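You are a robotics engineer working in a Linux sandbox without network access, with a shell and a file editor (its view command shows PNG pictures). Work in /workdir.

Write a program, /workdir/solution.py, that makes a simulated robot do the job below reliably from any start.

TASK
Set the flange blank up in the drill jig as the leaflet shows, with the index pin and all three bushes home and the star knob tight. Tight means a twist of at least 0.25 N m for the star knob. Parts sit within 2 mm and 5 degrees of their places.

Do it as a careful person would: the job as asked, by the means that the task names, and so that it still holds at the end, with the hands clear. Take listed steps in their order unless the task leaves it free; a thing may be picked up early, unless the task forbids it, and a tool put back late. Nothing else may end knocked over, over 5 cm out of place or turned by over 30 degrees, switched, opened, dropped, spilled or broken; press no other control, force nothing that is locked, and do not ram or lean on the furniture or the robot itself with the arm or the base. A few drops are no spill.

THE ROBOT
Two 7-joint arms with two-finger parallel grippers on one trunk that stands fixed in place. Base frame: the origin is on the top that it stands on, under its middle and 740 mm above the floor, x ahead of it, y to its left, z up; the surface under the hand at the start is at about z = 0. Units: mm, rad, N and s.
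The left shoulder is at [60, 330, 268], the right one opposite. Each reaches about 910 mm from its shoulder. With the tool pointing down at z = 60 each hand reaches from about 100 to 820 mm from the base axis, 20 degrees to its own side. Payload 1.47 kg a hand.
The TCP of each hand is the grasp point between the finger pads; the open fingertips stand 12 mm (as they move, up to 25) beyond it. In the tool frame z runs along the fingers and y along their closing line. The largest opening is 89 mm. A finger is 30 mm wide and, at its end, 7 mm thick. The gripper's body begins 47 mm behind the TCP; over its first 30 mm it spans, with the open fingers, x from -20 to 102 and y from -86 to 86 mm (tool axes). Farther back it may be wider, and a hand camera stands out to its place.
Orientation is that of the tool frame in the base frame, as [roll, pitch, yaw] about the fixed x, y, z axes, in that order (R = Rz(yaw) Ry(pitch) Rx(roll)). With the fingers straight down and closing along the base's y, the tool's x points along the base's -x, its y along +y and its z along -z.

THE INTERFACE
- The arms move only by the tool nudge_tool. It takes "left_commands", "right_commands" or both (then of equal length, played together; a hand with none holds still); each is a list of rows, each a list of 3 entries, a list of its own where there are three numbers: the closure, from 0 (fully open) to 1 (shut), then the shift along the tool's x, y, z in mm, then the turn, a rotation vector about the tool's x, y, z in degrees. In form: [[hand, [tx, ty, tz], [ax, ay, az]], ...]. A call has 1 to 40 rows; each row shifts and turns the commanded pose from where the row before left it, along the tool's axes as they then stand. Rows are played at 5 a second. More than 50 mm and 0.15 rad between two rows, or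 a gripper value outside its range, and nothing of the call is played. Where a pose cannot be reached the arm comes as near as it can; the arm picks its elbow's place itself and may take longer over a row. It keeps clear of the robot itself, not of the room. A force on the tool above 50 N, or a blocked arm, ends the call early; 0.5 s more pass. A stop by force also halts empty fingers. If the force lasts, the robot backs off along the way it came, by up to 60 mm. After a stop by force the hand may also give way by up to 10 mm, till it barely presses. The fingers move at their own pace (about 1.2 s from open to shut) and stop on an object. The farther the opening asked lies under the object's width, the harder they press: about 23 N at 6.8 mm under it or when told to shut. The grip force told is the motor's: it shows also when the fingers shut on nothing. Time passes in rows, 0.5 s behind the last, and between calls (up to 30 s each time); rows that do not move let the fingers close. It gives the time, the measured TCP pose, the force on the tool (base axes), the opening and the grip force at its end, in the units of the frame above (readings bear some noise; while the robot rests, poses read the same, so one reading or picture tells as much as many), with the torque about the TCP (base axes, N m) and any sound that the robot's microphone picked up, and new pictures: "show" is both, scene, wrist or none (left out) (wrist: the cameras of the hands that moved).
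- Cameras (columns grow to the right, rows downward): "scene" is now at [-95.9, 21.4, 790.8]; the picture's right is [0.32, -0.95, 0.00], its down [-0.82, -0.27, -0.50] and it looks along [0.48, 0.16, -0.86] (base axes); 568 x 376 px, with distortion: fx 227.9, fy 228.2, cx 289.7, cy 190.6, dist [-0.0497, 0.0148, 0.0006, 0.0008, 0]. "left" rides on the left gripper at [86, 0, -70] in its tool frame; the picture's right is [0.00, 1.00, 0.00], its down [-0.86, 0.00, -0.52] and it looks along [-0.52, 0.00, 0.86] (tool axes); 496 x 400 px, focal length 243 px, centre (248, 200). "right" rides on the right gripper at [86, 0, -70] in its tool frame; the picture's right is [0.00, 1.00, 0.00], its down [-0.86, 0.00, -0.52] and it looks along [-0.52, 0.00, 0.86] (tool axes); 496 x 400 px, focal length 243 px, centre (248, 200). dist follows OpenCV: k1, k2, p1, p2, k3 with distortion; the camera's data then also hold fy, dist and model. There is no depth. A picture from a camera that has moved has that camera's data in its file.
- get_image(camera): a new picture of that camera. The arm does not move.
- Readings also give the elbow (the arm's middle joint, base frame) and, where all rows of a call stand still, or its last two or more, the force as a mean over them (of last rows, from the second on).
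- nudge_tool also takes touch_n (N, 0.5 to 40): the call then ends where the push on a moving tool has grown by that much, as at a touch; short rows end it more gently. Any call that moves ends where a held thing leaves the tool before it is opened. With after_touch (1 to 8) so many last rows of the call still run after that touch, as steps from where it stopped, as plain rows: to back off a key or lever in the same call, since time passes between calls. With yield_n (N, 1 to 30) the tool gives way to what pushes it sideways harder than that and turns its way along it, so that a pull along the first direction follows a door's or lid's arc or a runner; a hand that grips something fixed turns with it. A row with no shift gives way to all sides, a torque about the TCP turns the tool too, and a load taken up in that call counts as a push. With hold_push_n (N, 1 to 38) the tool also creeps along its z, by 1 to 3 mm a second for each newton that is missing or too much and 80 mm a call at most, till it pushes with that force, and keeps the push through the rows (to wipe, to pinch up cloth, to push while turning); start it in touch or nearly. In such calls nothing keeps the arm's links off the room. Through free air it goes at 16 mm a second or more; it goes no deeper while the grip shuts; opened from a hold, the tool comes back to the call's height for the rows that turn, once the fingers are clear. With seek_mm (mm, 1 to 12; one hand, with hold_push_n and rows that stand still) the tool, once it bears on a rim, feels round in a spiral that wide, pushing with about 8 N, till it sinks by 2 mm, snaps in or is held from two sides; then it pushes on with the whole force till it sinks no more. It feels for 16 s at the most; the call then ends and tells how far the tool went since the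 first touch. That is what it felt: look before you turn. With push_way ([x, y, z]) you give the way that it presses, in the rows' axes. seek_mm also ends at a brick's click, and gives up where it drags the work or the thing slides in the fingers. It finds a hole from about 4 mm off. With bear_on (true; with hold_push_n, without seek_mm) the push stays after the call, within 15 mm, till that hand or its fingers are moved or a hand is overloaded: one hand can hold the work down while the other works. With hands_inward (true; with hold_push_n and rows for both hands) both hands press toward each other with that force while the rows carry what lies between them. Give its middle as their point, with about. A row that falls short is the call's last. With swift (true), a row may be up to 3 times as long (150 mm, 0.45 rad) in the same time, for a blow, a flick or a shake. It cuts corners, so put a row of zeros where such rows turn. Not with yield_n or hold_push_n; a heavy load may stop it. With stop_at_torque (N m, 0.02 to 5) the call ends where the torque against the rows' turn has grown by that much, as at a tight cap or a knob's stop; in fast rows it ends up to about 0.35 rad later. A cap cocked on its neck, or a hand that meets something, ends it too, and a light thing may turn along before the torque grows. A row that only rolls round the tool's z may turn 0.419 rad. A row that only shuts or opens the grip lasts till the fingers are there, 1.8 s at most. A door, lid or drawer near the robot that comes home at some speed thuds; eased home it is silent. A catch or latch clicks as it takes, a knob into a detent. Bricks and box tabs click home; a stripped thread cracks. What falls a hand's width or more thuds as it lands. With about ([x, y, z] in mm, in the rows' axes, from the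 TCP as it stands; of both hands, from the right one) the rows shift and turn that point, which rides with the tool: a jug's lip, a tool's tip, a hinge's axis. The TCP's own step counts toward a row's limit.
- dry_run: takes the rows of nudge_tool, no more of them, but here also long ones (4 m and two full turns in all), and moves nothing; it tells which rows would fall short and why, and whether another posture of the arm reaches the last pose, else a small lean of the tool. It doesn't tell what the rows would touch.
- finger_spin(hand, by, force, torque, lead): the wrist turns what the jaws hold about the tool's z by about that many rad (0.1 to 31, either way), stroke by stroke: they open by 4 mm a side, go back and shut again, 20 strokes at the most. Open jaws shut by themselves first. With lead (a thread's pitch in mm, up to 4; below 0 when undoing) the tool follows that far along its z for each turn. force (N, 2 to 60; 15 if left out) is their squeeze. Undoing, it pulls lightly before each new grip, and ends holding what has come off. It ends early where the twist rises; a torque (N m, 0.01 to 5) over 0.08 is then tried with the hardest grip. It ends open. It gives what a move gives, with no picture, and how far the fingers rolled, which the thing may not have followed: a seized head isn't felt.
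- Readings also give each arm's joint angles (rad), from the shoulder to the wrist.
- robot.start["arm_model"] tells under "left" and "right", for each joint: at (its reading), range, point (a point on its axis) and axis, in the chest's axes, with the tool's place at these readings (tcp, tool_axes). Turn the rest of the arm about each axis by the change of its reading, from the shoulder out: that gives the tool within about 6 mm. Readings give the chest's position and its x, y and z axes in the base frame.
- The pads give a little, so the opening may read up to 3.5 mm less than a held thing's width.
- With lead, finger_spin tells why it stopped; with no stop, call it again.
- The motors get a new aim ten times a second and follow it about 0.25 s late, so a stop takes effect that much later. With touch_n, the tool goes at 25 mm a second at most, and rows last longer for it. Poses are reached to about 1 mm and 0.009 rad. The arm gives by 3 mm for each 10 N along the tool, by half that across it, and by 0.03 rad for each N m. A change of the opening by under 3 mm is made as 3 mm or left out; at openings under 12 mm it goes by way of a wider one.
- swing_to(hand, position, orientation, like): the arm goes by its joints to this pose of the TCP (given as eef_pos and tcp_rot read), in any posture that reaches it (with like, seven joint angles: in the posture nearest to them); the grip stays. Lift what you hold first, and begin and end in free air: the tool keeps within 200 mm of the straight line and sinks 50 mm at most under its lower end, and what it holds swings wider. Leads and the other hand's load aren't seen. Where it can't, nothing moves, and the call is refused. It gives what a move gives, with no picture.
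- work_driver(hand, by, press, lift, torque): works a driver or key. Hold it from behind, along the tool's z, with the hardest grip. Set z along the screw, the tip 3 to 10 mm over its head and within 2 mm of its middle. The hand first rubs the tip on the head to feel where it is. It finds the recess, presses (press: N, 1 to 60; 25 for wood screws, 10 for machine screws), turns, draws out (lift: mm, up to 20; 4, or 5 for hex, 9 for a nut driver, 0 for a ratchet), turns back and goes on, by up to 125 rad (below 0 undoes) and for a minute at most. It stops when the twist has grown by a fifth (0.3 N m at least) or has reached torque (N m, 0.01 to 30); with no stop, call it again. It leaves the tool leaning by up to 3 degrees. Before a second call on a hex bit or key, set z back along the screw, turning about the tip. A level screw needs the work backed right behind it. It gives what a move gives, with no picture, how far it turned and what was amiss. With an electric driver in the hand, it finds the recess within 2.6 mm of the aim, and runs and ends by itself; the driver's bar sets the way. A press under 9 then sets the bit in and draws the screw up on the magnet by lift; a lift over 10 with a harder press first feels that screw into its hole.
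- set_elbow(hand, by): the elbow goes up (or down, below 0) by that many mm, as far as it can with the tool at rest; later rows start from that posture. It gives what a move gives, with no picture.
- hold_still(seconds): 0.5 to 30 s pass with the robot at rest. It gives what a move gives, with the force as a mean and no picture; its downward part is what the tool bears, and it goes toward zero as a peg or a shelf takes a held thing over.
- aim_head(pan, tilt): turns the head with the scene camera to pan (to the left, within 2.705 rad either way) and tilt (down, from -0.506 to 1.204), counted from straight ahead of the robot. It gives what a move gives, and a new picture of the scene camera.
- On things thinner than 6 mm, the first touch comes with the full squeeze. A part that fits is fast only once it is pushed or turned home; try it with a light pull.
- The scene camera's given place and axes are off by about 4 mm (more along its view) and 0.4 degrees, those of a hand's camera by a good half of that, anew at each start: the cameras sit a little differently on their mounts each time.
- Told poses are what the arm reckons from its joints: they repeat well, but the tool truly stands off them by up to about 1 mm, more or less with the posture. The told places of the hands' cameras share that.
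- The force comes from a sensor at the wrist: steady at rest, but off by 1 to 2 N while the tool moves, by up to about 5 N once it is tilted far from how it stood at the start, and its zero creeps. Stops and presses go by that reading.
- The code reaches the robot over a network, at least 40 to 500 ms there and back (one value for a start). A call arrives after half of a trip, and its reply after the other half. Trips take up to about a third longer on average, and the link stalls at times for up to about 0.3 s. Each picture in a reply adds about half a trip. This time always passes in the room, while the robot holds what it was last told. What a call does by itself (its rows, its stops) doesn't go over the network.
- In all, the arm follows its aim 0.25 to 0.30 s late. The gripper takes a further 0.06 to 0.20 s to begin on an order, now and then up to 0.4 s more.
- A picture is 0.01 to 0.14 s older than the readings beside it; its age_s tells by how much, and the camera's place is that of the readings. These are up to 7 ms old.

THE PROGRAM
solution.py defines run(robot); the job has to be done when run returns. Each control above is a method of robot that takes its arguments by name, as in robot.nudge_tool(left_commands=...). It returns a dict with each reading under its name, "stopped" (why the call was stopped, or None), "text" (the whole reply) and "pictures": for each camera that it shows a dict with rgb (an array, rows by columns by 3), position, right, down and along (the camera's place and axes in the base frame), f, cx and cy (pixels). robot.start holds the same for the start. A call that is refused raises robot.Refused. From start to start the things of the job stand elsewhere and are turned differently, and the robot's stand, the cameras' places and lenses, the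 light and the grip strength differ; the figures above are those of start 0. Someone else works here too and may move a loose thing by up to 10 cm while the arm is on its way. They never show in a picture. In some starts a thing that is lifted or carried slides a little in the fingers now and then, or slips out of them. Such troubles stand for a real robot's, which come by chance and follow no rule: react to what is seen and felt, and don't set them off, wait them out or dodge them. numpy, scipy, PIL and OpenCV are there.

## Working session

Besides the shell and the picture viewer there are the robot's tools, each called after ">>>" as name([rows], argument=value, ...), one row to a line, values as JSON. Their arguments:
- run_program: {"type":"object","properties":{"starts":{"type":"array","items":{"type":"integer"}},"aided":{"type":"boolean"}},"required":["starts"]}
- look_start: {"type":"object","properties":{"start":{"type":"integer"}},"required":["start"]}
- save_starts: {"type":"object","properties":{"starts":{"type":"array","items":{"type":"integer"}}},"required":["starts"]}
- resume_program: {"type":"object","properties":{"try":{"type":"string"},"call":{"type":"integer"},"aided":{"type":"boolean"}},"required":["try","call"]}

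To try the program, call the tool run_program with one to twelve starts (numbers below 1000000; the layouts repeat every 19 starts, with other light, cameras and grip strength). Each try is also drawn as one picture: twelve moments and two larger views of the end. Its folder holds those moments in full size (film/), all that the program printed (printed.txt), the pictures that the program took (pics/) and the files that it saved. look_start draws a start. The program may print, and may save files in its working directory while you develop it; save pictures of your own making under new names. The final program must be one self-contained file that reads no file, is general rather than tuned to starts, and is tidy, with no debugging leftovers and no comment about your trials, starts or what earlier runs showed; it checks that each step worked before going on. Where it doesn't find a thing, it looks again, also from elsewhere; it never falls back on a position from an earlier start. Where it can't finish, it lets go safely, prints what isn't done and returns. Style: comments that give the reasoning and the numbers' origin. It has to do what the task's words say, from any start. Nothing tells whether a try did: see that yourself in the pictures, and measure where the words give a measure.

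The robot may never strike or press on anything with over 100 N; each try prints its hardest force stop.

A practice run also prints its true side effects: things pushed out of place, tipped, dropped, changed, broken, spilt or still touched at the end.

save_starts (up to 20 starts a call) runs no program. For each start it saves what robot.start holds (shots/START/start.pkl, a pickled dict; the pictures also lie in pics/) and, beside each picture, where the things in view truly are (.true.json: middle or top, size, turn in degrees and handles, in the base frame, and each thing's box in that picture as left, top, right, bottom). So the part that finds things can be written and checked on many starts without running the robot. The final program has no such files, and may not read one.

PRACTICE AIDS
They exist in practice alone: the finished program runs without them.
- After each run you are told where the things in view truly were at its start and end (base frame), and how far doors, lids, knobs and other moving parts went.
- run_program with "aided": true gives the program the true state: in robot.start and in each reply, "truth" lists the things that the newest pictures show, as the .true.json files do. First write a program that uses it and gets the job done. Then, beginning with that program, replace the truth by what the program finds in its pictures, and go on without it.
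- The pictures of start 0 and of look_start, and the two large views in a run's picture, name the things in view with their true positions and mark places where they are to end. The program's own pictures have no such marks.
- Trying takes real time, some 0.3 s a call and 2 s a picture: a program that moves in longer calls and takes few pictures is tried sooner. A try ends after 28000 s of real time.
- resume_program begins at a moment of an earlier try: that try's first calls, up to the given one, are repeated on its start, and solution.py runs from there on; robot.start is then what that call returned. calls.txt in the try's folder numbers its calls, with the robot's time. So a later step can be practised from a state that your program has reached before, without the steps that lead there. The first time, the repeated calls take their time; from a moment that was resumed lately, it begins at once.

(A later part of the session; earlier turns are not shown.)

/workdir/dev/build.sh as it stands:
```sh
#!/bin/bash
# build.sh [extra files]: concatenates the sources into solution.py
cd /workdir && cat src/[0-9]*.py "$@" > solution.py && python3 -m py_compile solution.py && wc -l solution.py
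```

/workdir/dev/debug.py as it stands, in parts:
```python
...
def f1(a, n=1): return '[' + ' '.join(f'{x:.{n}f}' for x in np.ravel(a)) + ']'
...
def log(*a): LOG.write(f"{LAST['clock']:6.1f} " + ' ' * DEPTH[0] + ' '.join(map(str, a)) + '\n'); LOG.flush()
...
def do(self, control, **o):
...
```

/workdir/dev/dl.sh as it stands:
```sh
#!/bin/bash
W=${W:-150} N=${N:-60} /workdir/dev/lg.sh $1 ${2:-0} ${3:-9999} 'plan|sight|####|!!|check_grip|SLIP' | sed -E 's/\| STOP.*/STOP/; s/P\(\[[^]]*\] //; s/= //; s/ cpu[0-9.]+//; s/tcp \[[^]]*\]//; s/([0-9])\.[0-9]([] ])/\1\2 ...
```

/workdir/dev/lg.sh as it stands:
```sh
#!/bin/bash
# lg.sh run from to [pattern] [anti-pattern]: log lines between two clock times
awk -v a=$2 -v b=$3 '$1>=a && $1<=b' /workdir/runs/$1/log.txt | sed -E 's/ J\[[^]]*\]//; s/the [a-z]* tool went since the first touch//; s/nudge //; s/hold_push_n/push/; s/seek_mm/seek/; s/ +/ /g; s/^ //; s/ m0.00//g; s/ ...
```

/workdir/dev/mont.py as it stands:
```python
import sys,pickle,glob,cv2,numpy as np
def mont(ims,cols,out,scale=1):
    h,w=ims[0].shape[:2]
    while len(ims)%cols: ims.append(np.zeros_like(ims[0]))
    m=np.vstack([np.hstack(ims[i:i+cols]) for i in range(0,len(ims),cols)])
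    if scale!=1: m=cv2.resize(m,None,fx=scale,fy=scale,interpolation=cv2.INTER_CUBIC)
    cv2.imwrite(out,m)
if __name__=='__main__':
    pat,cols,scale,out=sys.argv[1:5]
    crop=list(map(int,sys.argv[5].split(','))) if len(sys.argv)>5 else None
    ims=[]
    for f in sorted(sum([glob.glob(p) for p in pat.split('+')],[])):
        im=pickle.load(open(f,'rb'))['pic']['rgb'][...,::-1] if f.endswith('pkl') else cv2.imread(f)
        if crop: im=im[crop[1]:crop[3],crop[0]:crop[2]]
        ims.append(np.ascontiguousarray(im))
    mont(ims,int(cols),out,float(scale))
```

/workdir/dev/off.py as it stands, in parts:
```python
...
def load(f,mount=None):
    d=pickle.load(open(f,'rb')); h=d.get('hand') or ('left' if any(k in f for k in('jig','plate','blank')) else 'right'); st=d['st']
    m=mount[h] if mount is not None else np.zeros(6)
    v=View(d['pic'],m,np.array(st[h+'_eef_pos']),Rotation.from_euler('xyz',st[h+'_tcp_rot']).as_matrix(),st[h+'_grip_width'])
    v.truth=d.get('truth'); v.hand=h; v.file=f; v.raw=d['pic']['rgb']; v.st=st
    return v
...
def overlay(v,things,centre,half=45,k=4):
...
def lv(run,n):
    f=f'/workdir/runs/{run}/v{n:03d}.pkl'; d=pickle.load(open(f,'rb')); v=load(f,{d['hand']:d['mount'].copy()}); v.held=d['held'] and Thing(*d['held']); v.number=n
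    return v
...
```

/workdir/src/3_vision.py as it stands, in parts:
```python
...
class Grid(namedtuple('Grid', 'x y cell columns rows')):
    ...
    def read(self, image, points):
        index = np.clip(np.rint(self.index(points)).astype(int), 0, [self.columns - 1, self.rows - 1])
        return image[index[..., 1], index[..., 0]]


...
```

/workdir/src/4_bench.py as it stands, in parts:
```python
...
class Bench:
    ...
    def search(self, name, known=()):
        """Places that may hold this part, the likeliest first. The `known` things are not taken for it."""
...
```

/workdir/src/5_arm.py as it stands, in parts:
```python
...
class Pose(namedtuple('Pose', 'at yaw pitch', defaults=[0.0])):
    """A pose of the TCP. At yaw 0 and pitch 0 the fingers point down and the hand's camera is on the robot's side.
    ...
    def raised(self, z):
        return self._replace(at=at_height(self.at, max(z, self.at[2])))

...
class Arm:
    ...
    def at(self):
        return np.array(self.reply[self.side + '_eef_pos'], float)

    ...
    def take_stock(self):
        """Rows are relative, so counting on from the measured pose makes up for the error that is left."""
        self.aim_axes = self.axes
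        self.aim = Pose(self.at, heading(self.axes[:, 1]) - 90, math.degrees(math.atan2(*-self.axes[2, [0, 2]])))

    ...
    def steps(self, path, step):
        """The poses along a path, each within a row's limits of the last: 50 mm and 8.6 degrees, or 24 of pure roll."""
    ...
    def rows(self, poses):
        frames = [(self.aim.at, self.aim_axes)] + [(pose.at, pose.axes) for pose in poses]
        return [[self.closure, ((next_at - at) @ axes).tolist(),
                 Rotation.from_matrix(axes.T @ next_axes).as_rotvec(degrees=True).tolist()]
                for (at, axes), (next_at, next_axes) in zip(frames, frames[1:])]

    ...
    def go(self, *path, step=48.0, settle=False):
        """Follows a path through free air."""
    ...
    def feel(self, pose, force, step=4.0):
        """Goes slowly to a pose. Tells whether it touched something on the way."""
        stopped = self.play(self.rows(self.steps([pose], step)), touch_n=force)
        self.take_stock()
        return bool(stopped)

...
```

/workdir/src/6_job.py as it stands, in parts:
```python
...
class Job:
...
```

```bash
cd /workdir; echo ---13; W=170 N=26 dev/lg.sh 022_start13 30 85 . 'fit \(' ; echo ---27; W=200 N=24 dev/lg.sh 022_start27 150 420 'plan|sight|!!|survey|SLIP|check'
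```

```text
---13
31.3 . R 5 [510.2 -360.2 315.7] w88.7 F[-0.9 0.1 -0.3] 
33.0 . look v6 R P([511.1 -359.8 316.0] y-25 p-10)
35.2 . R 7 [516.9 -52.9 316.0] w88.7 F[-0.3 -0.1 0.4] 
36.2 . look v7 R P([516.4 -53.1 316.1] y6 p-10)
38.0 . R 5 [315.7 -44.7 300.4] w88.7 F[-0.5 0.3 0.1] 
39.0 . look v8 R P([316.0 -44.6 300.2] y19 p-25)
39.0 = survey (<jig [389.0 52.2 0.0] y-90.0 m0.62>)<blank [255.3 339.0 0.0] m0.97> <plate [463.9 264.2 0.0] y120.0 m0.89> <pin [173.0 -33.8 0.0] m0.64> <bush [546.6 129.7
48.3 . R 19 [278.9 -620.8 321.5] w88.7 F[-0.3 0.4 0.4] 
48.3 = plan (L W(w36 p0 rNone) P([255.3 339.0 37.2] y30 p0) 58) 
48.3 > calibrate L
52.2 . L 15 [388.6 50.2 231.0] w88.7 F[-0.1 -1.0 0.3] 
53.1 . look v9 L P([388.9 51.9 230.6] y-0 p0)
54.6 . L 2 [388.2 51.5 139.5] w88.7 F[0.1 -0.4 -0.3] 
55.5 . look v10 L P([388.5 51.6 139.7] y-0 p-0)
59.2 . L 14 [389.1 52.8 140.4] w88.7 F[-0.1 -0.2 -0.2] 
60.1 . look v11 L P([389.1 53.1 140.4] y90 p-0)
64.0 . L 15 [388.9 51.7 138.8] w88.7 F[0.1 -0.1 0.0] 
64.9 . look v12 L P([389.1 51.8 139.0] y180 p0)
64.9 = calibrate [0.97 0.72 0.28 -0.28 -0.04 -0.04]<jig [390.6 50.8 0.0] y-90.0> 
64.9 = plan (L W(w36 p0 rNone) P([255.3 339.0 37.2] y-135 p0) 58) 
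68.9 . L 13 [253.8 338.3 150.8] w58.0 F[-0.1 0.0 0.0] 
69.9 . look v13 L P([254.1 338.0 151.0] y-135 p-0)
69.9 = sight <blank [257.0 340.7 0.0] m0.94> TRUE [256 339 15] y97.0 t0 
71.5 . L 3 [257.3 341.4 72.1] w58.0 F[0.4 -0.4 0.2] 
72.4 . look v14 L P([257.4 341.5 72.2] y-135 p-0)
72.4 = sight <blank [257.0 340.4 0.0] m0.98> TRUE [256 339 15] y97.0 t0 
---27
151.8 = sight <plate [278.1 500.2 0.0] y178.4 m0.73> TRUE [262 499 13] y178.0 t0 
162.1 = check_grip <plate [-1.0 -1.2 37.2] y76.3 t179.9> tcp [339.3 201.3 150.3] TRUE [340 185 126] y-90.0 t0 
171.1 = check_seat <plate [339.2 200.9 36.3] y-90.1 m0.78>seat[339.2 201.2 36.0]TRUE [340 184 49] y-90.0 t0 
172.2 = plan (L W(w17.5 p0 rNone) P([501.0 161.4 53.5] y15 p0) 39.50) 
178.3 = sight <pin [543.3 170.8 7.2] y-172.0 t86.0 m0.70> TRUE [498 162 22] y-46.0 t0 
178.3 = plan (L W(w17.5 p20 r20) P([510.3 166.1 31.6] y8 p20) 39.50) 
181.4 = sight <pin [547.0 171.5 7.2] y-168.0 t86.0 m0.87> TRUE [498 162 22] y-46.0 t0 
184.0 = sight <pin [535.3 197.6 7.2] y-112.0 t86.0 m0.52> TRUE [498 162 22] y-46.0 t0 
184.0 !! plan no hand can get at the index pin
185.6 > survey 
217.6 = survey (<jig [339.2 201.2 0.0] y-90.0>)<pin [498.6 162.8 0.0] m0.53> <bush [418.3 142.6 0.0] m0.48> <bush [188.0 204.9 0.0] m0.32> <bush [196.8 -105.9 0.0] m0.31> <washer [333.6 -159.8 0.0] m0
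225.0 = plan (L W(w17.5 p0 rNone) P([498.6 162.8 53.5] y15 p0) 39.50) 
230.7 = sight <pin [543.3 170.6 7.2] y-172.0 t86.0 m0.72> TRUE [498 162 22] y-46.0 t0 
230.7 = plan (L W(w17.5 p20 r20) P([510.3 166.0 31.6] y8 p20) 39.50) 
233.5 = sight <pin [547.0 171.3 7.2] y-168.0 t86.0 m0.87> TRUE [498 162 22] y-46.0 t0 
235.8 = sight <pin [539.4 194.5 7.2] y-124.0 t86.0 m0.52> TRUE [498 162 22] y-46.0 t0 
235.8 !! plan no hand can get at the index pin
237.4 > survey 
266.7 = survey (<jig [339.2 201.2 0.0] y-90.0>)<pin [499.2 162.8 0.0] m0.63> <bush [418.3 143.1 0.0] m0.39> <bush [188.7 204.2 0.0] m0.30> <bush [197.5 -106.6 0.0] m0.24> <washer [333.6 -159.8 0.0] m0
274.8 = plan (L W(w17.5 p0 rNone) P([499.2 162.8 53.5] y15 p0) 39.50) 
280.4 = sight <pin [543.1 170.6 7.2] y-172.0 t86.0 m0.71> TRUE [498 162 22] y-46.0 t0 
280.4 = plan (L W(w17.5 p20 r20) P([510.1 166.0 31.6] y8 p20) 39.50) 
283.2 = sight <pin [547.6 171.3 7.2] y-168.0 t86.0 m0.87> TRUE [498 162 22] y-46.0 t0 
285.6 = sight <pin [541.2 137.6 7.2] y128.0 t86.0 m0.57> TRUE [498 162 22] y-46.0 t0 
```

```bash
cd /workdir && echo ---28; grep -n "50 N" runs/022_start28/log.txt | cut -c1-220;  W=150 N=40 dev/lg.sh 022_start28 0 600 'check_seat|!!|STOP.*limit|> tighten|start_thread'; echo ---43; t=$(grep -n "> fetch clamp" runs/022_start43/log.txt | head -1 | awk '{print $2}'); echo $t; grep -A32 "> fetch clamp" runs/022_start43/log.txt | head -40 | sed -E 's/ J\[[^]]*\]//; s/ +/ /g' | cut -c1-190
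```

```text
---28
316: 387.9    . L nudge 7 {'hold_push_n': 8, 'yield_n': 2} [290.3 149.6 118.2] a[0.8 -0.4 -118.2] w39.2 F[4.0 -1.8 -1.4] J[1.1 -0.5 -0.5 2.8 -0.3 0.8 2.0] | STOP stopped in row 4 (left hand): the force on the tool passed
103.0 = check_seat <blank [289.7 148.9 26.4] y-89.7 m0.91>seat[289.6 149.1 26.0]TRUE [290 150 41] y-144.0 t0 
116.8 !! insert the jig plate slipped out of the fingers
187.8 = check_seat <plate [289.6 149.1 35.9] y-89.2 m0.81>seat[289.6 149.1 36.0]TRUE [290 134 49] y-90.0 t0 
235.6 = check_seat <pin [290.1 76.2 22.2] y-89.7 m1.00>seat[290.1 76.2 22.0]TRUE [290 76 44] y-173.0 t0 
263.6 = check_seat <bush [289.5 189.6 36.9] y-89.7 m1.00>seat[289.8 189.6 37.0]TRUE [289 189 48] y-4.0 t0 
288.8 = check_seat <bush [324.0 130.0 36.6] y-89.7 m1.00>seat[324.2 130.5 37.0]TRUE [324 130 48] y81.0 t0 
315.1 = check_seat <bush [256.0 131.1 36.9] y-89.7 m1.00>seat[256.1 130.8 37.0]TRUE [256 131 48] y-145.0 t0 
363.8 = check_seat <washer [289.9 149.6 61.4] y-89.7 m1.00>seat[289.9 148.9 62.0]TRUE [290 151 67] y56.0 t0 
387.9 . L 7 {push: 8, yield_n: 2} [290.3 149.6 118.2] a[0.8 -0.4 -118.2] w39.2 F[4.0 -1.8 -1.4] | STOP row 4 (left hand): the force on the tool passed
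387.9 > start_thread L
399.1 > tighten 
549.4 = check_seat <knob [291.0 150.3 69.5] y-80.6 m0.77>seat[290.8 150.6 71.0]TRUE [290 150 85] y-21.0 t0 
---43
```

```bash
cd /workdir && echo ---13; W=190 N=16 dev/lg.sh 022_start13 72.4 100; echo ---28; W=260 N=22 dev/lg.sh 022_start28 364 400; echo ---43; W=190 N=30 dev/lg.sh 022_start43 0 700 'washer' | head -8
```

```text
---13
72.4 . look v14 L P([257.4 341.5 72.2] y-135 p-0)
72.4 = sight <blank [257.0 340.4 0.0] m0.98> TRUE [256 339 15] y97.0 t0 
72.4 > pick L <blank [257.0 340.4 0.0] m0.98> W(w36 p0 rNone)
73.7 . L 1 [257.5 340.8 66.9] w58.0 F[0.4 -0.1 -0.1] 
74.6 . L 7 {touch_n: 6} [257.5 340.8 67.1] w58.0 F[0.3 -0.1 0.3] 
76.3 . L 1 [257.6 340.8 67.0] w0.0 F[0.5 -0.2 0.0] 
76.3 !! pick the fingers did not get the flange blank
77.6 . L 1 [257.6 340.8 66.9] w15.9 F[0.2 0.0 0.0] 
78.8 . L 2 [257.0 340.7 111.4] w15.9 F[0.3 -0.1 -0.2] 
79.7 . L 1 [256.9 340.7 149.7] w15.9 F[0.5 -0.2 -0.6] 
79.7 > fetch flange blank
79.7 = plan (L W(w36 p0 rNone) P([257.0 340.4 37.2] y-150 p0) 58) 
81.8 . L 3 [256.8 340.2 149.9] w58.0 F[0.1 -0.3 -0.2] 
82.7 . look v15 L P([256.8 340.2 149.9] y-150 p0)
82.7 = sight <blank [257.0 340.4 0.0] m0.95> TRUE [256 339 15] y97.0 t0 
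84.2 . L 3 [256.4 340.2 71.7] w58.0 F[0.2 -0.4 -0.4] 
---28
364.9 . L 1 [290.2 151.4 149.9] w62.5 F[0.2 0.2 0.1] 
364.9 > fetch star knob
364.9 = plan (L W(w39.5 p0 rNone) P([254.0 -38.2 36.9] y20 p0) 61.50) 
367.5 . L 5 [255.9 -38.2 149.7] w62.5 F[0.2 0.1 0.2] 
369.2 . look v59 L P([255.0 -38.8 150.7] y20 p-0)
369.2 = sight <knob [253.2 -39.0 0.0] y20.0 m0.87> TRUE [253 -37 14] y142.0 t0 
370.7 . L 3 [252.6 -38.8 69.7] w62.5 F[0.3 0.1 0.1] 
371.6 . look v60 L P([252.6 -38.8 69.8] y20 p-0)
371.6 = sight <knob [253.5 -38.4 0.0] y21.8 m0.64> TRUE [253 -37 14] y142.0 t0 
371.6 > pick L <knob [253.5 -38.4 0.0] y21.8 m0.64> W(w39.5 p0 rNone)
372.6 . L 1 [254.0 -38.5 59.7] w62.5 F[0.1 0.0 0.4] 
374.5 . L 6 {touch_n: 6} [253.4 -38.2 37.0] w62.5 F[0.4 0.2 0.1] 
376.9 . L 1 [253.3 -38.1 37.1] w39.2 F[0.1 0.4 0.5] 
376.9 = fetch L 
376.9 > insert L knob
384.3 . L 34 [289.2 148.8 150.0] w39.2 F[0.0 0.2 -0.6] 
385.2 . look v61 L P([289.1 148.6 150.0] y-118 p-0)
385.2 = check_grip <knob [-0.5 0.4 36.8] y179.3 t179.9> tcp [289.1 148.6 150.0] TRUE [289 149 127] y2.0 t0 
385.2 fit (v61) <plate [289.3 147.9 36.0] y-89.7 m0.77> moved [-1.1 -0.1 -0.0]
386.6 . L 3 [289.9 148.9 123.2] w39.2 F[0.0 0.2 -0.4] 
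387.9 . L 7 {push: 8, yield_n: 2} [290.3 149.6 118.2] a[0.8 -0.4 -118.2] w39.2 F[4.0 -1.8 -1.4] | STOP row 4 (left hand): the force on the tool passed its limit at 50 N 
387.9 > start_thread L
---43
39.5 = survey (<jig [341.0 199.2 0.0] y-90.0 m0.66>)<blank [191.8 288.0 0.0] m0.93> <plate [472.9 516.1 0.0] y120.0 m0.90> <pin [209.0 12.0 0.0] m0.56> <bush [306.6 -43.4 0.0] m0.57> <bush [
282.8 = survey (<jig [341.0 199.3 0.0] y-89.8>)<bush [234.7 71.3 8.4] y-68.0 t82.0 m0.77> <washer [305.0 65.2 0.0] m0.60> <knob [317.0 -209.2 0.0] y10.0 m0.89> cpu2.6
349.5 > fetch clamp washer
360.6 = sight <washer [305.0 64.4 0.0] m0.80> TRUE [305 65 5] y-24.0 t0 
363.2 = sight <washer [304.6 64.2 0.0] m0.82> TRUE [305 65 5] y-24.0 t0 
363.2 > pick R <washer [304.6 64.2 0.0] m0.82> W(w46 p0 rNone)
368.5 > insert R washer
370.4 !! insert the clamp washer slipped out of the fingers
```

```bash
cd /workdir && awk '$1>=68 && $1<=77' runs/022_start13/log.txt | grep "\. L" | sed -E 's/ +/ /g' | cut -c1-170; grep -n " 73.7 s\| 74.6 s" runs/022_start13/calls.txt; python3 - <<'E'
import pickle,glob
d=pickle.load(open('/workdir/shots/13/start.pkl','rb'))
print(d['arm_model']['left']['range'])
for n in range(48,70):
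    try: d=pickle.load(open(f'/workdir/runs/022_start28/v{n:03d}.pkl','rb'))
    except: break
    print(n,d['st']['clock'],[(t['centre'],t['yaw'],t['tilt']) for t in d['truth'] if t['name']=='drill bush' and t['centre'][0]<270 and t['centre'][2]>30])
E
W=190 N=14 dev/lg.sh 022_start43 363 380
```

```text
 68.9 . L nudge 13 [253.8 338.3 150.8] w58.0 F[-0.1 0.0 0.0] J[-0.3 -1.1 0.3 3.0 0.3 1.2 0.5] 
 71.5 . L nudge 3 [257.3 341.4 72.1] w58.0 F[0.4 -0.4 0.2] J[-0.3 -0.8 0.4 3.2 0.4 0.8 0.5] 
 73.7 . L nudge 1 [257.5 340.8 66.9] w58.0 F[0.4 -0.1 -0.1] J[-0.3 -0.8 0.4 3.2 0.4 0.8 0.5] 
 74.6 . L nudge 7 {'touch_n': 6} [257.5 340.8 67.1] w58.0 F[0.3 -0.1 0.3] J[-0.3 -0.8 0.4 3.2 0.4 0.8 0.5] 
 76.3 . L nudge 1 [257.6 340.8 67.0] w0.0 F[0.5 -0.2 0.0] J[-0.3 -0.8 0.4 3.2 0.4 0.8 0.5] 
35:35 73.7 s nudge_tool
36:36 74.6 s nudge_tool
[[-3.05433, 3.05433], [-2.02458, 2.05949], [-3.05433, 3.05433], [-0.05236, 3.15905], [-3.05433, 3.05433], [-1.65806, 3.10669], [-3.05433, 3.05433]]
48 288.8 []
49 293.0 []
50 295.3 []
51 307.1 [([258.0, 130.0, 124.0], -146.0, 0)]
52 315.1 [([256.0, 131.0, 48.0], -145.0, 0)]
53 328.5 [([256.0, 131.0, 48.0], -145.0, 0)]
54 330.9 [([256.0, 131.0, 48.0], -145.0, 0)]
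55 344.9 [([256.0, 131.0, 48.0], -145.0, 0)]
56 347.3 [([256.0, 131.0, 48.0], -145.0, 0)]
57 355.4 [([256.0, 131.0, 48.0], -145.0, 0)]
58 363.8 [([259.0, 130.0, 55.0], -117.0, 24)]
59 369.2 [([259.0, 130.0, 55.0], -117.0, 24)]
60 371.6 [([259.0, 130.0, 55.0], -117.0, 24)]
61 385.2 [([259.0, 130.0, 55.0], -117.0, 24)]
62 549.4 [([259.0, 130.0, 55.0], -117.0, 24)]
363.2 . look v58 R P([304.5 63.5 50.9] y90 p0)
363.2 = sight <washer [304.6 64.2 0.0] m0.82> TRUE [305 65 5] y-24.0 t0 
363.2 > pick R <washer [304.6 64.2 0.0] m0.82> W(w46 p0 rNone)
364.5 . R 1 [305.0 64.3 40.3] w68.0 F[-0.6 0.0 -0.2] 
366.1 . R 4 {touch_n: 6} [305.0 64.7 24.9] w68.0 F[-0.6 0.0 -0.1] 
368.5 . R 1 [304.9 65.0 25.1] w45.6 F[-0.5 0.0 -0.1] 
368.5 = fetch R 
368.5 > insert R washer
370.4 . SLIP R [336.8 190.7 149.4] w15.1 row 6 (right hand): the held thing left the tool
370.4 !! insert the clamp washer slipped out of the fingers
372.0 . R 1 [336.8 190.6 149.4] w30.8 F[-0.7 -0.2 -0.3] 
373.1 . R 2 [337.1 191.0 194.2] w30.8 F[-0.3 0.0 -0.6] 
374.1 . look v59 R P([337.0 191.3 193.9] y90 p0)
374.1 fit (v59) <plate [339.6 199.4 36.0] y-89.8 m0.95> moved [0.2 0.0 -0.0]
```

```bash
cd /workdir && W=210 N=22 dev/lg.sh 022_start28 344 364.5; cat > /tmp/v.py <<'E'
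exec(open('/workdir/dev/off.py').read())
ims=[]
for run,n,c in (('022_start28',57,[290,150,70]),('022_start28',58,[280,145,60]),('022_start28',62,[280,145,60]),('022_start43',59,[315,170,40])):
    v=lv(run,n); ims.append(overlay(v,[],c,90,2))
cv2.imwrite('/workdir/pics/a.png',np.hstack(ims))
E
python3 /tmp/v.py
```

```text
344.0 . L 3 [160.3 80.6 150.5] w68.0 F[0.1 0.1 0.0] 
344.9 . look v55 L P([160.7 80.0 150.4] y-30 p-0)
344.9 = sight <washer [159.2 79.2 0.0] m0.79> TRUE [160 80 5] y27.0 t0 
346.4 . L 4 [158.3 78.9 50.8] w68.0 F[-0.2 0.2 0.1] 
347.3 . look v56 L P([158.2 78.9 50.9] y-30 p-0)
347.3 = sight <washer [160.0 78.9 0.0] m0.96> TRUE [160 80 5] y27.0 t0 
347.3 > pick L <washer [160.0 78.9 0.0] m0.96> W(w46 p0 rNone)
348.3 . L 1 [160.0 79.3 40.9] w68.0 F[0.1 0.2 0.5] 
350.0 . L 4 {touch_n: 6} [160.3 79.0 24.7] w68.0 F[0.2 0.1 0.0] 
352.1 . L 1 [160.2 79.2 24.6] w46.0 F[0.2 0.2 0.2] 
352.1 = fetch L cpu0.9
352.1 > insert L washer
354.6 . L 8 [290.3 148.6 150.2] w46.0 F[-0.2 0.0 -1.0] 
355.4 . look v57 L P([290.0 148.4 150.1] y-0 p0)
355.4 = check_grip <washer [0.7 -0.8 24.6] y150.1 t180.0> tcp [290.0 148.4 150.1] TRUE [290 148 130] y57.0 t0 
355.4 fit (v57) <plate [289.8 149.0 36.0] y-89.7 m0.74> moved [-0.1 -0.1 0.0]
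356.9 . L 3 [290.3 149.9 111.6] w46.0 F[0.2 0.1 -1.0] 
360.2 . L 13 {push: 8, yield_n: 2} [290.1 150.1 86.4] a[-0.2 0.1 -0.0] w46.0 F[0.8 0.2 4.3] 
361.9 . L 1 [289.9 150.0 86.4] w62.5 F[0.0 -0.1 0.2] 
362.9 . L 2 [289.7 151.3 129.3] w62.5 F[0.0 0.2 0.2] 
363.8 . look v58 L P([289.8 151.2 128.9] y-0 p0)
363.8 fit (v58) <plate [289.9 148.9 36.0] y-89.7 m0.60> moved [-0.1 -0.1 -0.0]
```

View /workdir/pics/a.png

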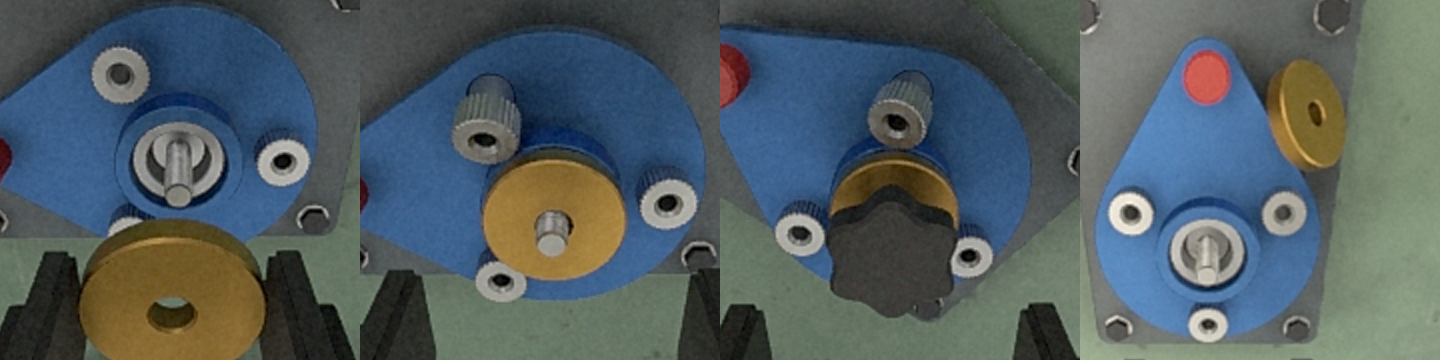

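```bash
cd /workdir && for s in 26 29 38; do echo "--- $s"; grep -B4 -A0 "!!" runs/022_start$s/log.txt | grep -v "look\|> \|^--" | sed -E 's/ J\[[^]]*\]//; s/ +/ /g; s/nudge //; s/ m0.00//; s/F\[[^]]*\]//; s/(; the commanded|\(the readings).*//' | cut -c1-150; done
```

```text
--- 26
 67.2 . L 3 [193.7 186.9 72.4] w57.9  
 68.1 !! sight the flange blank is not where it was
 313.8 . L 11 [338.6 50.2 150.3] w62.4  
 314.6 !! check_seat the clamp washer is not home
 361.2 . L 1 [236.6 -110.0 67.5] w61.1  
 362.1 . L 8 {'touch_n': 6} [236.7 -110.1 67.7] w61.1  
 363.9 . L 1 [236.7 -110.0 67.6] w0.0  
 363.9 !! pick the fingers did not get the star knob
 387.9 . L 19 [240.8 -120.0 150.2] w61.1  
 389.8 . L 3 [240.6 -120.0 128.6] w61.1  
 389.8 !! fetch the left hand did not arrive: out of reach
--- 29
 160.5 . R 1 [285.5 -161.2 54.0] w18.0  
 160.5 = fetch R 
 162.0 . SLIP R [287.4 -79.4 150.6] w0.0 stopped in row 4 (right hand): the held thing left the tool
 162.0 !! insert the index pin slipped out of the fingers
 211.9 . R 4 [289.9 -72.7 50.9] w65.5  
 213.3 . R 6 {'touch_n': 6} [290.1 -72.1 43.7] w65.5  | STOP stopped in row 4 (right hand): the force on the tool changed by as much as was asked
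 213.3 !! pick something is in the way of the fingers at the index pin
 222.6 . R 1 [302.8 -74.2 51.1] w29.5  
 224.5 . R 6 {'touch_n': 6} [303.3 -73.3 36.7] w29.5  | STOP stopped in row 6 (right hand): the force on the tool changed by as much as was asked
 224.5 !! pick something is in the way of the fingers at the index pin
 418.6 . L 1 [368.6 230.8 25.1] w46.0  
 418.6 = fetch L 
 419.9 . SLIP L [364.3 223.9 148.9] w19.5 stopped in row 4 (left hand): the held thing left the tool
 419.9 !! insert the clamp washer slipped out of the fingers
--- 38
 210.3 . R 1 [494.2 -11.2 54.8] w32.0  
 211.9 . R 5 {'touch_n': 6} [494.4 -11.7 37.7] w32.0  
 213.5 . R 1 [495.9 -9.5 43.4] w0.0  
 213.5 !! pick the fingers did not get the drill bush
 291.4 . R 29 [575.2 -125.9 41.5] w19.6  
 293.0 . R 5 {'touch_n': 3} [575.9 -126.3 32.6] w19.6  | STOP stopped in row 5 (right hand): the force on the tool changed by as much as was asked
 294.1 . R 1 [575.1 -125.9 32.6] w35.6  
 295.1 . R 2 [574.8 -125.7 78.0] w35.6  
 295.1 !! fetch the drill bush could not be taken
```

```bash
cd /workdir && for s in 27 28 29 26; do grep -B6 "\. SLIP" runs/022_start$s/log.txt | grep "SLIP\|\. . nudge 1 " | sed -E 's/ J\[[^]]*\]//; s/ +/ /g; s/F\[[^]]*\]//' | cut -c1-80; done; N=40 dev/dl.sh 022_start38 150 330 | cut -c1-110
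```

```text
 96.7 . L nudge 1 [275.8 502.9 57.4] w70.4  
 100.7 . L nudge 1 [276.4 503.2 37.1] w48.1  
 102.2 . SLIP L [277.1 496.1 148.8] w17.7 stopped in row 4 (left hand): the held
 111.5 . L nudge 1 [366.2 481.1 57.6] w70.4  
 115.4 . L nudge 1 [366.6 481.2 37.5] w48.0  
 116.8 . SLIP L [359.1 450.3 149.5] w18.0 stopped in row 4 (left hand): the held
 157.0 . R nudge 1 [285.5 -161.1 75.7] w39.2  
 160.5 . R nudge 1 [285.5 -161.2 54.0] w18.0  
 162.0 . SLIP R [287.4 -79.4 150.6] w0.0 stopped in row 4 (right hand): the held
 414.8 . L nudge 1 [368.1 231.9 40.7] w68.5  
 418.6 . L nudge 1 [368.6 230.8 25.1] w46.0  
 419.9 . SLIP L [364.3 223.9 148.9] w19.5 stopped in row 4 (left hand): the held
151 sight <bush [585 -144 0] m0.72> TRUE [584 -144 12] y88 t0 
153 sight <bush [584 -144 0] m1.00> TRUE [584 -144 12] y88 t0 
162 check_grip <bush [-2 0 37] y-15 t179.8>  TRUE [390 189 124] y-166 t0 
171 plan (R W(w20 p0 rNone) y-75 p0) 42) 
174 sight <bush [200 -2 0] m0.72> TRUE [200 -3 12] y-114 t0 
176 sight <bush [201 -2 0] m0.90> TRUE [200 -3 12] y-114 t0 
186 check_grip <bush [-2 0 37] y104 t179.6>  TRUE [424 132 124] y112 t0 
195 plan (R W(w20 p0 r0) y8 p0) 42) 
202 sight <bush [485 -13 8] y4 t82 m0.81> TRUE [495 -13 10] y91 t90 
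204 sight <bush [496 -14 0] m0.30> TRUE [495 -13 10] y91 t90 
204 plan (R W(w20 p0 rNone) y0 p0) 32) 
207 sight <bush [485 -13 8] y0 t82 m0.82> TRUE [495 -13 10] y91 t90 
209 sight <bush [496 -12 0] m0.30> TRUE [495 -13 10] y91 t90 
213 !! pick the fingers did not get the drill bush
217 plan (R W(w20 p-20 r-20) y0 p-20) 42) 
219 sight <bush [486 -12 8] y4 t82 m0.82> TRUE [496 -12 10] y90 t90 
221 sight <bush [486 -12 8] y4 t82 m0.82> TRUE [496 -12 10] y90 t90 
221 plan (R W(w20 p0 r0) y4 p0) 42) 
224 sight <bush [486 -12 8] y4 t82 m0.82> TRUE [496 -12 10] y90 t90 
226 sight <bush [496 -11 0] m0.20> TRUE [496 -12 10] y90 t90 
226 plan (R W(w20 p-20 r-20) y0 p-20) 42) 
228 sight <bush [485 -11 8] y0 t82 m0.83> TRUE [496 -12 10] y90 t90 
231 sight <bush [503 -11 23] y180 t180.0> TRUE [496 -12 10] y90 t90 
231 plan (R W(w14 p0 r-60) y135 p0) 26) 
239 sight <bush [486 -10 8] y0 t82 m0.81> TRUE [496 -12 10] y90 t90 
241 sight <bush [486 -10 8] y0 t82 m0.87> TRUE [496 -12 10] y90 t90 
241 plan (R W(w20 p0 r0) y0 p0) 42) 
250 sight <bush [485 -11 8] y4 t82 m0.83> TRUE [496 -12 10] y90 t90 
252 sight <bush [496 -11 0] m0.17> TRUE [496 -12 10] y90 t90 
252 plan (R W(w20 p-20 r-20) y0 p-20) 42) 
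254 sight <bush [486 -11 8] y0 t82 m0.85> TRUE [496 -12 10] y90 t90 
257 sight <bush [486 -11 8] y0 t82 m0.86> TRUE [496 -12 10] y90 t90 
257 plan (R W(w20 p0 r0) y0 p0) 42) 
259 sight <bush [486 -11 8] y4 t82 m0.82> TRUE [496 -12 10] y90 t90 
261 sight <bush [485 -10 8] y-4 t82 m0.82> TRUE [496 -12 10] y90 t90 
274 plan (R W(w20 p-56 r26) y-67 p-56) 42) 
277 sight <bush [556 -109 8] y-64 t82 m0.80> TRUE [560 -118 10] y22 t90 
280 sight <bush [556 -109 8] y-64 t82 m0.88> TRUE [560 -118 10] y22 t90 
295 !! fetch the drill bush could not be taken
296 plan (R W(w20 p0 rNone) y165 p0) 42) 
```

```bash
cd /workdir && awk '$1>=352 && $1<=390' runs/022_start26/log.txt | grep "\. L\|plan" | sed -E 's/ +/ /g; s/F\[[^]]*\]//' | cut -c1-130 | head -24; awk '$2>=350 && $2<=363' runs/022_start26/calls.txt | tr '\n' ';'; echo; awk '$2>=63 && $2<=75' runs/022_start13/calls.txt | tr '\n' ';'
```

```text
 352.2 . L nudge 1 [338.6 47.6 86.1] w61.1  J[2.5 -1.7 -1.4 2.4 -1.5 1.8 -0.1] 
 353.2 . L nudge 2 [337.9 47.2 127.3] w61.1  J[2.5 -1.6 -1.2 2.3 -1.4 1.8 -0.1] 
 355.2 . L nudge 1 [338.1 47.5 150.3] w61.1  J[2.6 -1.6 -1.2 2.3 -1.3 1.9 -0.1] 
 355.2 = plan (L W(w39.5 p0 rNone) P([236.8 -110.5 36.9] y50 p0) 61.50) 
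 356.9 . L nudge 4 [236.2 -110.3 148.2] w61.1  J[3.1 -1.3 -1.4 2.0 -1.2 1.6 -0.3] 
 359.2 . L nudge 3 [236.7 -110.8 77.5] w61.1  J[3.1 -1.3 -1.6 2.1 -1.3 1.4 -0.3] 
 361.2 . L nudge 1 [236.6 -110.0 67.5] w61.1  J[3.1 -1.3 -1.6 2.1 -1.4 1.5 -0.3] 
 362.1 . L nudge 8 {'touch_n': 6} [236.7 -110.1 67.7] w61.1  J[3.1 -1.3 -1.6 2.1 -1.4 1.5 -0.3] 
 363.9 . L nudge 1 [236.7 -110.0 67.6] w0.0  J[3.1 -1.3 -1.6 2.1 -1.4 1.5 -0.3] 
 365.1 . L nudge 1 [236.7 -110.0 67.5] w16.0  J[3.1 -1.3 -1.6 2.1 -1.4 1.5 -0.3] 
 366.1 . L nudge 2 [237.0 -109.5 112.5] w16.0  J[3.1 -1.3 -1.5 2.1 -1.3 1.5 -0.3] 
 366.9 . L nudge 1 [237.4 -110.0 150.5] w16.0  J[3.1 -1.3 -1.4 2.0 -1.2 1.6 -0.3] 
 366.9 = plan (L W(w39.5 p-20 r-20) P([240.7 -104.3 35.5] y50 p-20) 61.50) 
 369.2 . L nudge 3 [240.7 -104.1 150.3] w61.1  J[2.8 -1.5 -1.4 2.2 -1.3 1.4 -0.4] 
 371.6 . L nudge 3 [240.1 -105.0 69.8] w61.1  J[2.8 -1.6 -1.5 2.2 -1.4 1.3 -0.4] 
 373.4 . L nudge 1 [240.3 -104.8 60.0] w61.1  J[2.8 -1.6 -1.6 2.2 -1.4 1.3 -0.4] 
 375.4 . L nudge 7 {'touch_n': 6} [240.0 -104.8 35.7] w61.1  J[2.8 -1.6 -1.6 2.2 -1.5 1.2 -0.4] 
 376.6 . L nudge 1 [240.4 -104.7 35.6] w39.0  J[2.8 -1.6 -1.6 2.2 -1.5 1.2 -0.4] 
 379.2 . L nudge 9 [242.7 -112.5 47.4] w39.0  J[2.8 -1.5 -1.6 2.3 -1.6 1.2 -0.0] 
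 380.8 . L nudge 4 {'touch_n': 3} [242.8 -112.8 35.7] w39.0  J[2.8 -1.5 -1.7 2.3 -1.6 1.1 -0.0] | STOP stopped in row 4 (left hand
 382.0 . L nudge 1 [242.8 -112.8 35.6] w55.0  J[2.8 -1.5 -1.7 2.3 -1.6 1.1 -0.0] 
 383.0 . L nudge 2 [242.9 -112.5 80.7] w55.0  J[2.8 -1.5 -1.5 2.3 -1.5 1.2 -0.0] 
 383.0 = plan (L W(w39.5 p0 rNone) P([240.0 -120.0 36.9] y-173 p0) 61.50) 
 387.9 . L nudge 19 [240.8 -120.0 150.2] w61.1  J[3.1 -1.0 -1.5 2.0 -1.1 1.4 2.0] 
204 350.6 s nudge_tool;205 352.2 s nudge_tool;206 353.2 s nudge_tool;207 354.1 s nudge_tool;208 355.2 s nudge_tool;209 355.4 s dry_run;210 356.9 s nudge_tool;211 357.7 s nudge_tool;212 359.2 s nudge_tool;213 360.0 s nudge_tool;214 361.2 s nudge_tool;215 362.1 s nudge_tool;
28 64.0 s nudge_tool;29 64.9 s nudge_tool;30 65.6 s dry_run;31 68.9 s nudge_tool;32 69.9 s nudge_tool;33 71.5 s nudge_tool;34 72.4 s nudge_tool;35 73.7 s nudge_tool;36 74.6 s nudge_tool;
```

```bash
cd /workdir && python3 - <<'E'
import re,glob,numpy as np
for f in sorted(glob.glob('runs/022*/log.txt')):
    out=[]
    for h in 'LR':
        J=np.array([[float(x) for x in m[1].split()] for l in open(f) if re.search(rf'\. {h} ',l) and (m:=re.search(r'J\[([^]]*)\]',l))])
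        out.append(f"{h} |J3| 50% {np.median(abs(J[:,2])):.1f} max {abs(J[:,2]).max():.1f} J1 {J[:,0].min():.1f}..{J[:,0].max():.1f} J4max {J[:,3].max():.1f}")
    print(f[9:16],*out,sep='   ')
E
cat > /tmp/t.py <<'E'

def run(robot):
    job = Job(robot); arm = job.arms[0]
    def st(tag): print(tag, f1(arm.at), f1(arm.reply['left_joint angles']), f1(arm.reply['left_elbow'], 0), arm.reply['clock'])
    st('start')
    goal = Pose(np.array([236.8, -110.5, 36.9]), 50) if arm.at[1] < 100 and arm.at[0] < 360 else Pose(np.array([255.3, 339.0, 37.2]), -135)
    poses = arm.steps([goal.raised(150), goal], 48)
    print(robot.dry_run(left_commands=arm.rows(poses))['text'][:500])
    arm.do('set_elbow', hand='left', by=300); arm.take_stock(); st('elbow'); print(arm.reply['text'][:200])
    poses = arm.steps([goal.raised(150), goal], 48)
    print(robot.dry_run(left_commands=arm.rows(poses))['text'][:500])
    arm.closure = 0.2
    try: arm.go(goal.raised(150), goal.raised(72))
    except Setback as e: print(e)
    st('above'); print(arm.reply['text'][:250])
    arm.feel(goal, 6); st('felt'); print(arm.reply['text'][:450]); print([k for k in arm.reply])
E
dev/build.sh dev/debug.py /tmp/t.py
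```

```text
start12   L |J3| 50% 0.5 max 0.8 J1 -0.9..0.2 J4max 2.9   R |J3| 50% 0.4 max 0.9 J1 -0.9..0.8 J4max 2.9
start13   L |J3| 50% 0.4 max 0.9 J1 -0.9..-0.1 J4max 3.2   R |J3| 50% 0.2 max 0.7 J1 -0.9..0.1 J4max 2.2
start25   L |J3| 50% 0.5 max 0.9 J1 -0.9..0.4 J4max 3.0   R |J3| 50% 0.4 max 0.8 J1 -0.9..0.8 J4max 3.1
start26   L |J3| 50% 1.5 max 2.0 J1 -0.9..3.1 J4max 3.2   R |J3| 50% 0.2 max 0.9 J1 -0.9..1.2 J4max 3.0
start27   L |J3| 50% 0.4 max 1.7 J1 -1.7..0.8 J4max 2.9   R |J3| 50% 0.3 max 0.7 J1 -0.9..0.8 J4max 2.3
start28   L |J3| 50% 0.8 max 2.0 J1 -0.9..2.7 J4max 3.1   R |J3| 50% 0.4 max 1.1 J1 -0.9..0.8 J4max 2.9
start29   L |J3| 50% 0.4 max 1.2 J1 -1.4..0.7 J4max 2.9   R |J3| 50% 0.7 max 2.8 J1 -0.9..2.8 J4max 3.2
start33   L |J3| 50% 0.8 max 2.1 J1 -0.9..0.1 J4max 3.2   R |J3| 50% 0.2 max 0.9 J1 -0.9..0.8 J4max 2.9
start34   L |J3| 50% 0.7 max 0.9 J1 -0.9..0.1 J4max 3.1   R |J3| 50% 0.6 max 2.1 J1 -0.9..3.0 J4max 3.1
start35   L |J3| 50% 0.6 max 1.5 J1 -0.9..1.7 J4max 2.9   R |J3| 50% 0.5 max 1.4 J1 -0.9..2.1 J4max 3.0
start38   L |J3| 50% 0.9 max 1.2 J1 -0.9..-0.1 J4max 3.0   R |J3| 50% 1.0 max 2.6 J1 -2.4..0.7 J4max 2.8
start43   L |J3| 50% 0.7 max 1.7 J1 -0.9..2.7 J4max 3.1   R |J3| 50% 0.7 max 1.9 J1 -0.9..3.1 J4max 2.6
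1423 solution.py
```

>>> resume_program(try="022_start13", call=29, aided=true)

```text
start 13: the program ran to its end; ended at 74 s after 5 calls; force stops 0; side effects: none; picture: runs/023_start13/film.png
truly, at the start (base frame, mm): flange blank middle [256.0, 339.0, 15.0], turned 97.0 degrees; jig plate middle [457.0, 280.0, 13.0], turned 117.0 degrees; drill bush middle [549.0, 129.0, 12.0], turned -56.0 degrees; drill bush middle [254.0, 71.0, 12.0], turned -101.0 degrees; drill bush middle [350.0, -231.0, 12.0], turned 155.0 degrees; index pin middle [174.0, -35.0, 22.0], turned 19.0 degrees; clamp washer middle [197.0, -336.0, 5.0], turned 108.0 degrees; star knob middle [633.0, -273.0, 14.0], turned 22.0 degrees; flange jig leaflet middle [682.0, 25.0, 133.0], turned -91.0 degrees; bush block middle [460.0, -220.0, 11.0], turned -90.0 degrees
truly, at the end (base frame, mm): flange blank middle [256.0, 339.0, 15.0], turned 97.0 degrees; jig plate middle [457.0, 280.0, 13.0], turned 117.0 degrees; drill bush middle [549.0, 129.0, 12.0], turned -56.0 degrees; drill bush middle [254.0, 71.0, 12.0], turned -101.0 degrees; drill bush middle [350.0, -231.0, 12.0], turned 155.0 degrees; index pin middle [174.0, -35.0, 22.0], turned 19.0 degrees; clamp washer middle [197.0, -336.0, 5.0], turned 108.0 degrees; star knob middle [633.0, -273.0, 14.0], turned 22.0 degrees
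start [389.0 51.8 139.2] [-0.2 -0.0 0.9 2.3 0.0 0.8 0.7] [98 296 561] 64.9
every row is in reach
elbow [389.0 51.8 139.2] [-0.2 -0.0 0.9 2.3 0.0 0.8 0.7] [98 296 561] 66.2
clock: 66.2
left_eef_pos: [389.0, 51.8, 139.2]
left_tcp_rot: [-3.139, 0.004, -0.007]
left_force: [-0.1, -0.2, -0.1]
left_ft_torque: [0.04, -0.01, 0.0]
left_grip_width: 88.7
left_grasp_force: 0.1
left_
every row is in reach
above [254.4 338.3 72.8] [0.2 -0.9 -0.5 3.2 -0.5 0.9 1.0] [-121 401 493] 70.9
clock: 70.9
left_eef_pos: [254.4, 338.3, 72.8]
left_tcp_rot: [-3.142, 0.0, 0.791]
left_force: [0.0, 0.0, -0.2]
left_ft_torque: [0.0, 0.01, 0.01]
left_grip_width: 70.8
left_grasp_force: 0.1
left_joint angles: [0.25, -0.866, -0.473, 3.157, -0.48, 0.852
felt [254.9 338.1 37.2] [0.4 -0.7 -0.8 3.2 -0.8 0.7 1.2] [-72 433 514] 73.5
clock: 73.5
left_eef_pos: [254.9, 338.1, 37.2]
left_tcp_rot: [-3.141, -0.002, 0.787]
left_force: [0.4, -0.3, 0.0]
left_ft_torque: [0.05, 0.06, 0.0]
left_grip_width: 70.8
left_grasp_force: 0.1
left_joint angles: [0.433, -0.707, -0.822, 3.161, -0.841, 0.693, 1.244]
left_elbow: [-72.0, 433.0, 514.0]
right_eef_pos: [279.4, -620.0, 321.6]
right_tcp_rot: [3.142, 0.0, 1.695]
right_force: [-0.1, 0.1, 0.0]
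right_ft_torque: [-0.01, -0.03, 0.0]
right_grip_w
['stopped', 'text', 'clock', 'left_eef_pos', 'left_tcp_rot', 'left_force', 'left_ft_torque', 'left_grip_width', 'left_grasp_force', 'left_joint angles', 'left_elbow', 'right_eef_pos', 'right_tcp_rot', 'right_force', 'right_ft_torque', 'right_grip_width', 'right_grasp_force', 'right_joint angles', 'right_elbow', "left joints allow a turn about the tool's z of", 'chest position', 'chest axes', 'head pan, tilt', 'truth', 'pictures']
```

>>> resume_program(try="022_start26", call=208, aided=true)

```text
start 26: the program ran to its end; ended at 362 s after 5 calls; force stops 0; side effects: none; picture: runs/024_start26/film.png
truly, at the start (base frame, mm): flange blank middle [195.0, 187.0, 15.0], turned -134.0 degrees; jig plate middle [403.0, 257.0, 13.0], turned 70.0 degrees; drill bush middle [501.0, -159.0, 12.0], turned -74.0 degrees; drill bush middle [471.0, -308.0, 12.0], turned 58.0 degrees; drill bush middle [279.0, -174.0, 12.0], turned -176.0 degrees; index pin middle [334.0, -79.0, 22.0], turned 155.0 degrees; clamp washer middle [445.0, 52.0, 5.0], turned 26.0 degrees; star knob middle [237.0, -109.0, 14.0], turned -10.0 degrees; flange jig leaflet middle [611.0, 113.0, 133.0], turned -89.0 degrees; bush block middle [410.0, -220.0, 11.0], turned -90.0 degrees
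truly, at the end (base frame, mm): jig plate middle [340.0, 33.0, 49.0], turned -90.0 degrees; drill bush middle [374.0, 30.0, 48.0], turned 3.0 degrees; index pin middle [340.0, -24.0, 44.0], turned 154.0 degrees; clamp washer middle [340.0, 51.0, 67.0], turned -54.0 degrees; bush block middle [410.0, -220.0, 11.0], turned -90.0 degrees; flange jig leaflet middle [611.0, 113.0, 133.0], turned -89.0 degrees
start [338.0 47.8 150.2] [2.6 -1.6 -1.2 2.3 -1.3 1.9 -0.1] [331 453 282] 355.2
every row is in reach
elbow [338.1 47.7 150.0] [1.5 -0.2 -0.7 2.4 -0.1 0.9 -0.9] [91 342 564] 357.7
clock: 357.7
left_eef_pos: [338.1, 47.7, 150.0]
left_tcp_rot: [-3.141, 0.005, -1.829]
left_force: [0.1, -0.1, -0.7]
left_ft_torque: [0.02, 0.03, 0.0]
left_grip_width: 61.1
left_grasp_force: 0.2
left_j
every row is in reach
above [236.6 -110.4 72.5] [1.6 0.3 -0.4 2.2 0.2 0.7 -1.2] [76 202 536] 359.8
clock: 359.8
left_eef_pos: [236.6, -110.4, 72.5]
left_tcp_rot: [-3.142, 0.002, -2.269]
left_force: [0.2, -0.2, -0.3]
left_ft_torque: [0.04, 0.04, -0.01]
left_grip_width: 71.0
left_grasp_force: 0.0
left_joint angles: [1.623, 0.279, -0.438, 2.211, 0.18
felt [237.2 -110.7 37.4] [1.6 0.4 -0.4 2.2 0.2 0.6 -1.3] [78 180 525] 362.2
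clock: 362.2
left_eef_pos: [237.2, -110.7, 37.4]
left_tcp_rot: [-3.14, 0.0, -2.269]
left_force: [0.2, 0.1, -0.2]
left_ft_torque: [0.0, 0.04, 0.0]
left_grip_width: 71.0
left_grasp_force: 0.1
left_joint angles: [1.587, 0.363, -0.393, 2.22, 0.243, 0.597, -1.253]
left_elbow: [78.1, 179.9, 525.0]
right_eef_pos: [281.4, -619.5, 322.0]
right_tcp_rot: [-3.138, 0.0, 1.7]
right_force: [0.5, 0.0, 0.5]
right_ft_torque: [-0.02, 0.09, -0.02]
right_grip_width: 
['stopped', 'text', 'clock', 'left_eef_pos', 'left_tcp_rot', 'left_force', 'left_ft_torque', 'left_grip_width', 'left_grasp_force', 'left_joint angles', 'left_elbow', 'right_eef_pos', 'right_tcp_rot', 'right_force', 'right_ft_torque', 'right_grip_width', 'right_grasp_force', 'right_joint angles', 'right_elbow', "left joints allow a turn about the tool's z of", 'chest position', 'chest axes', 'truth', 'pictures']
```

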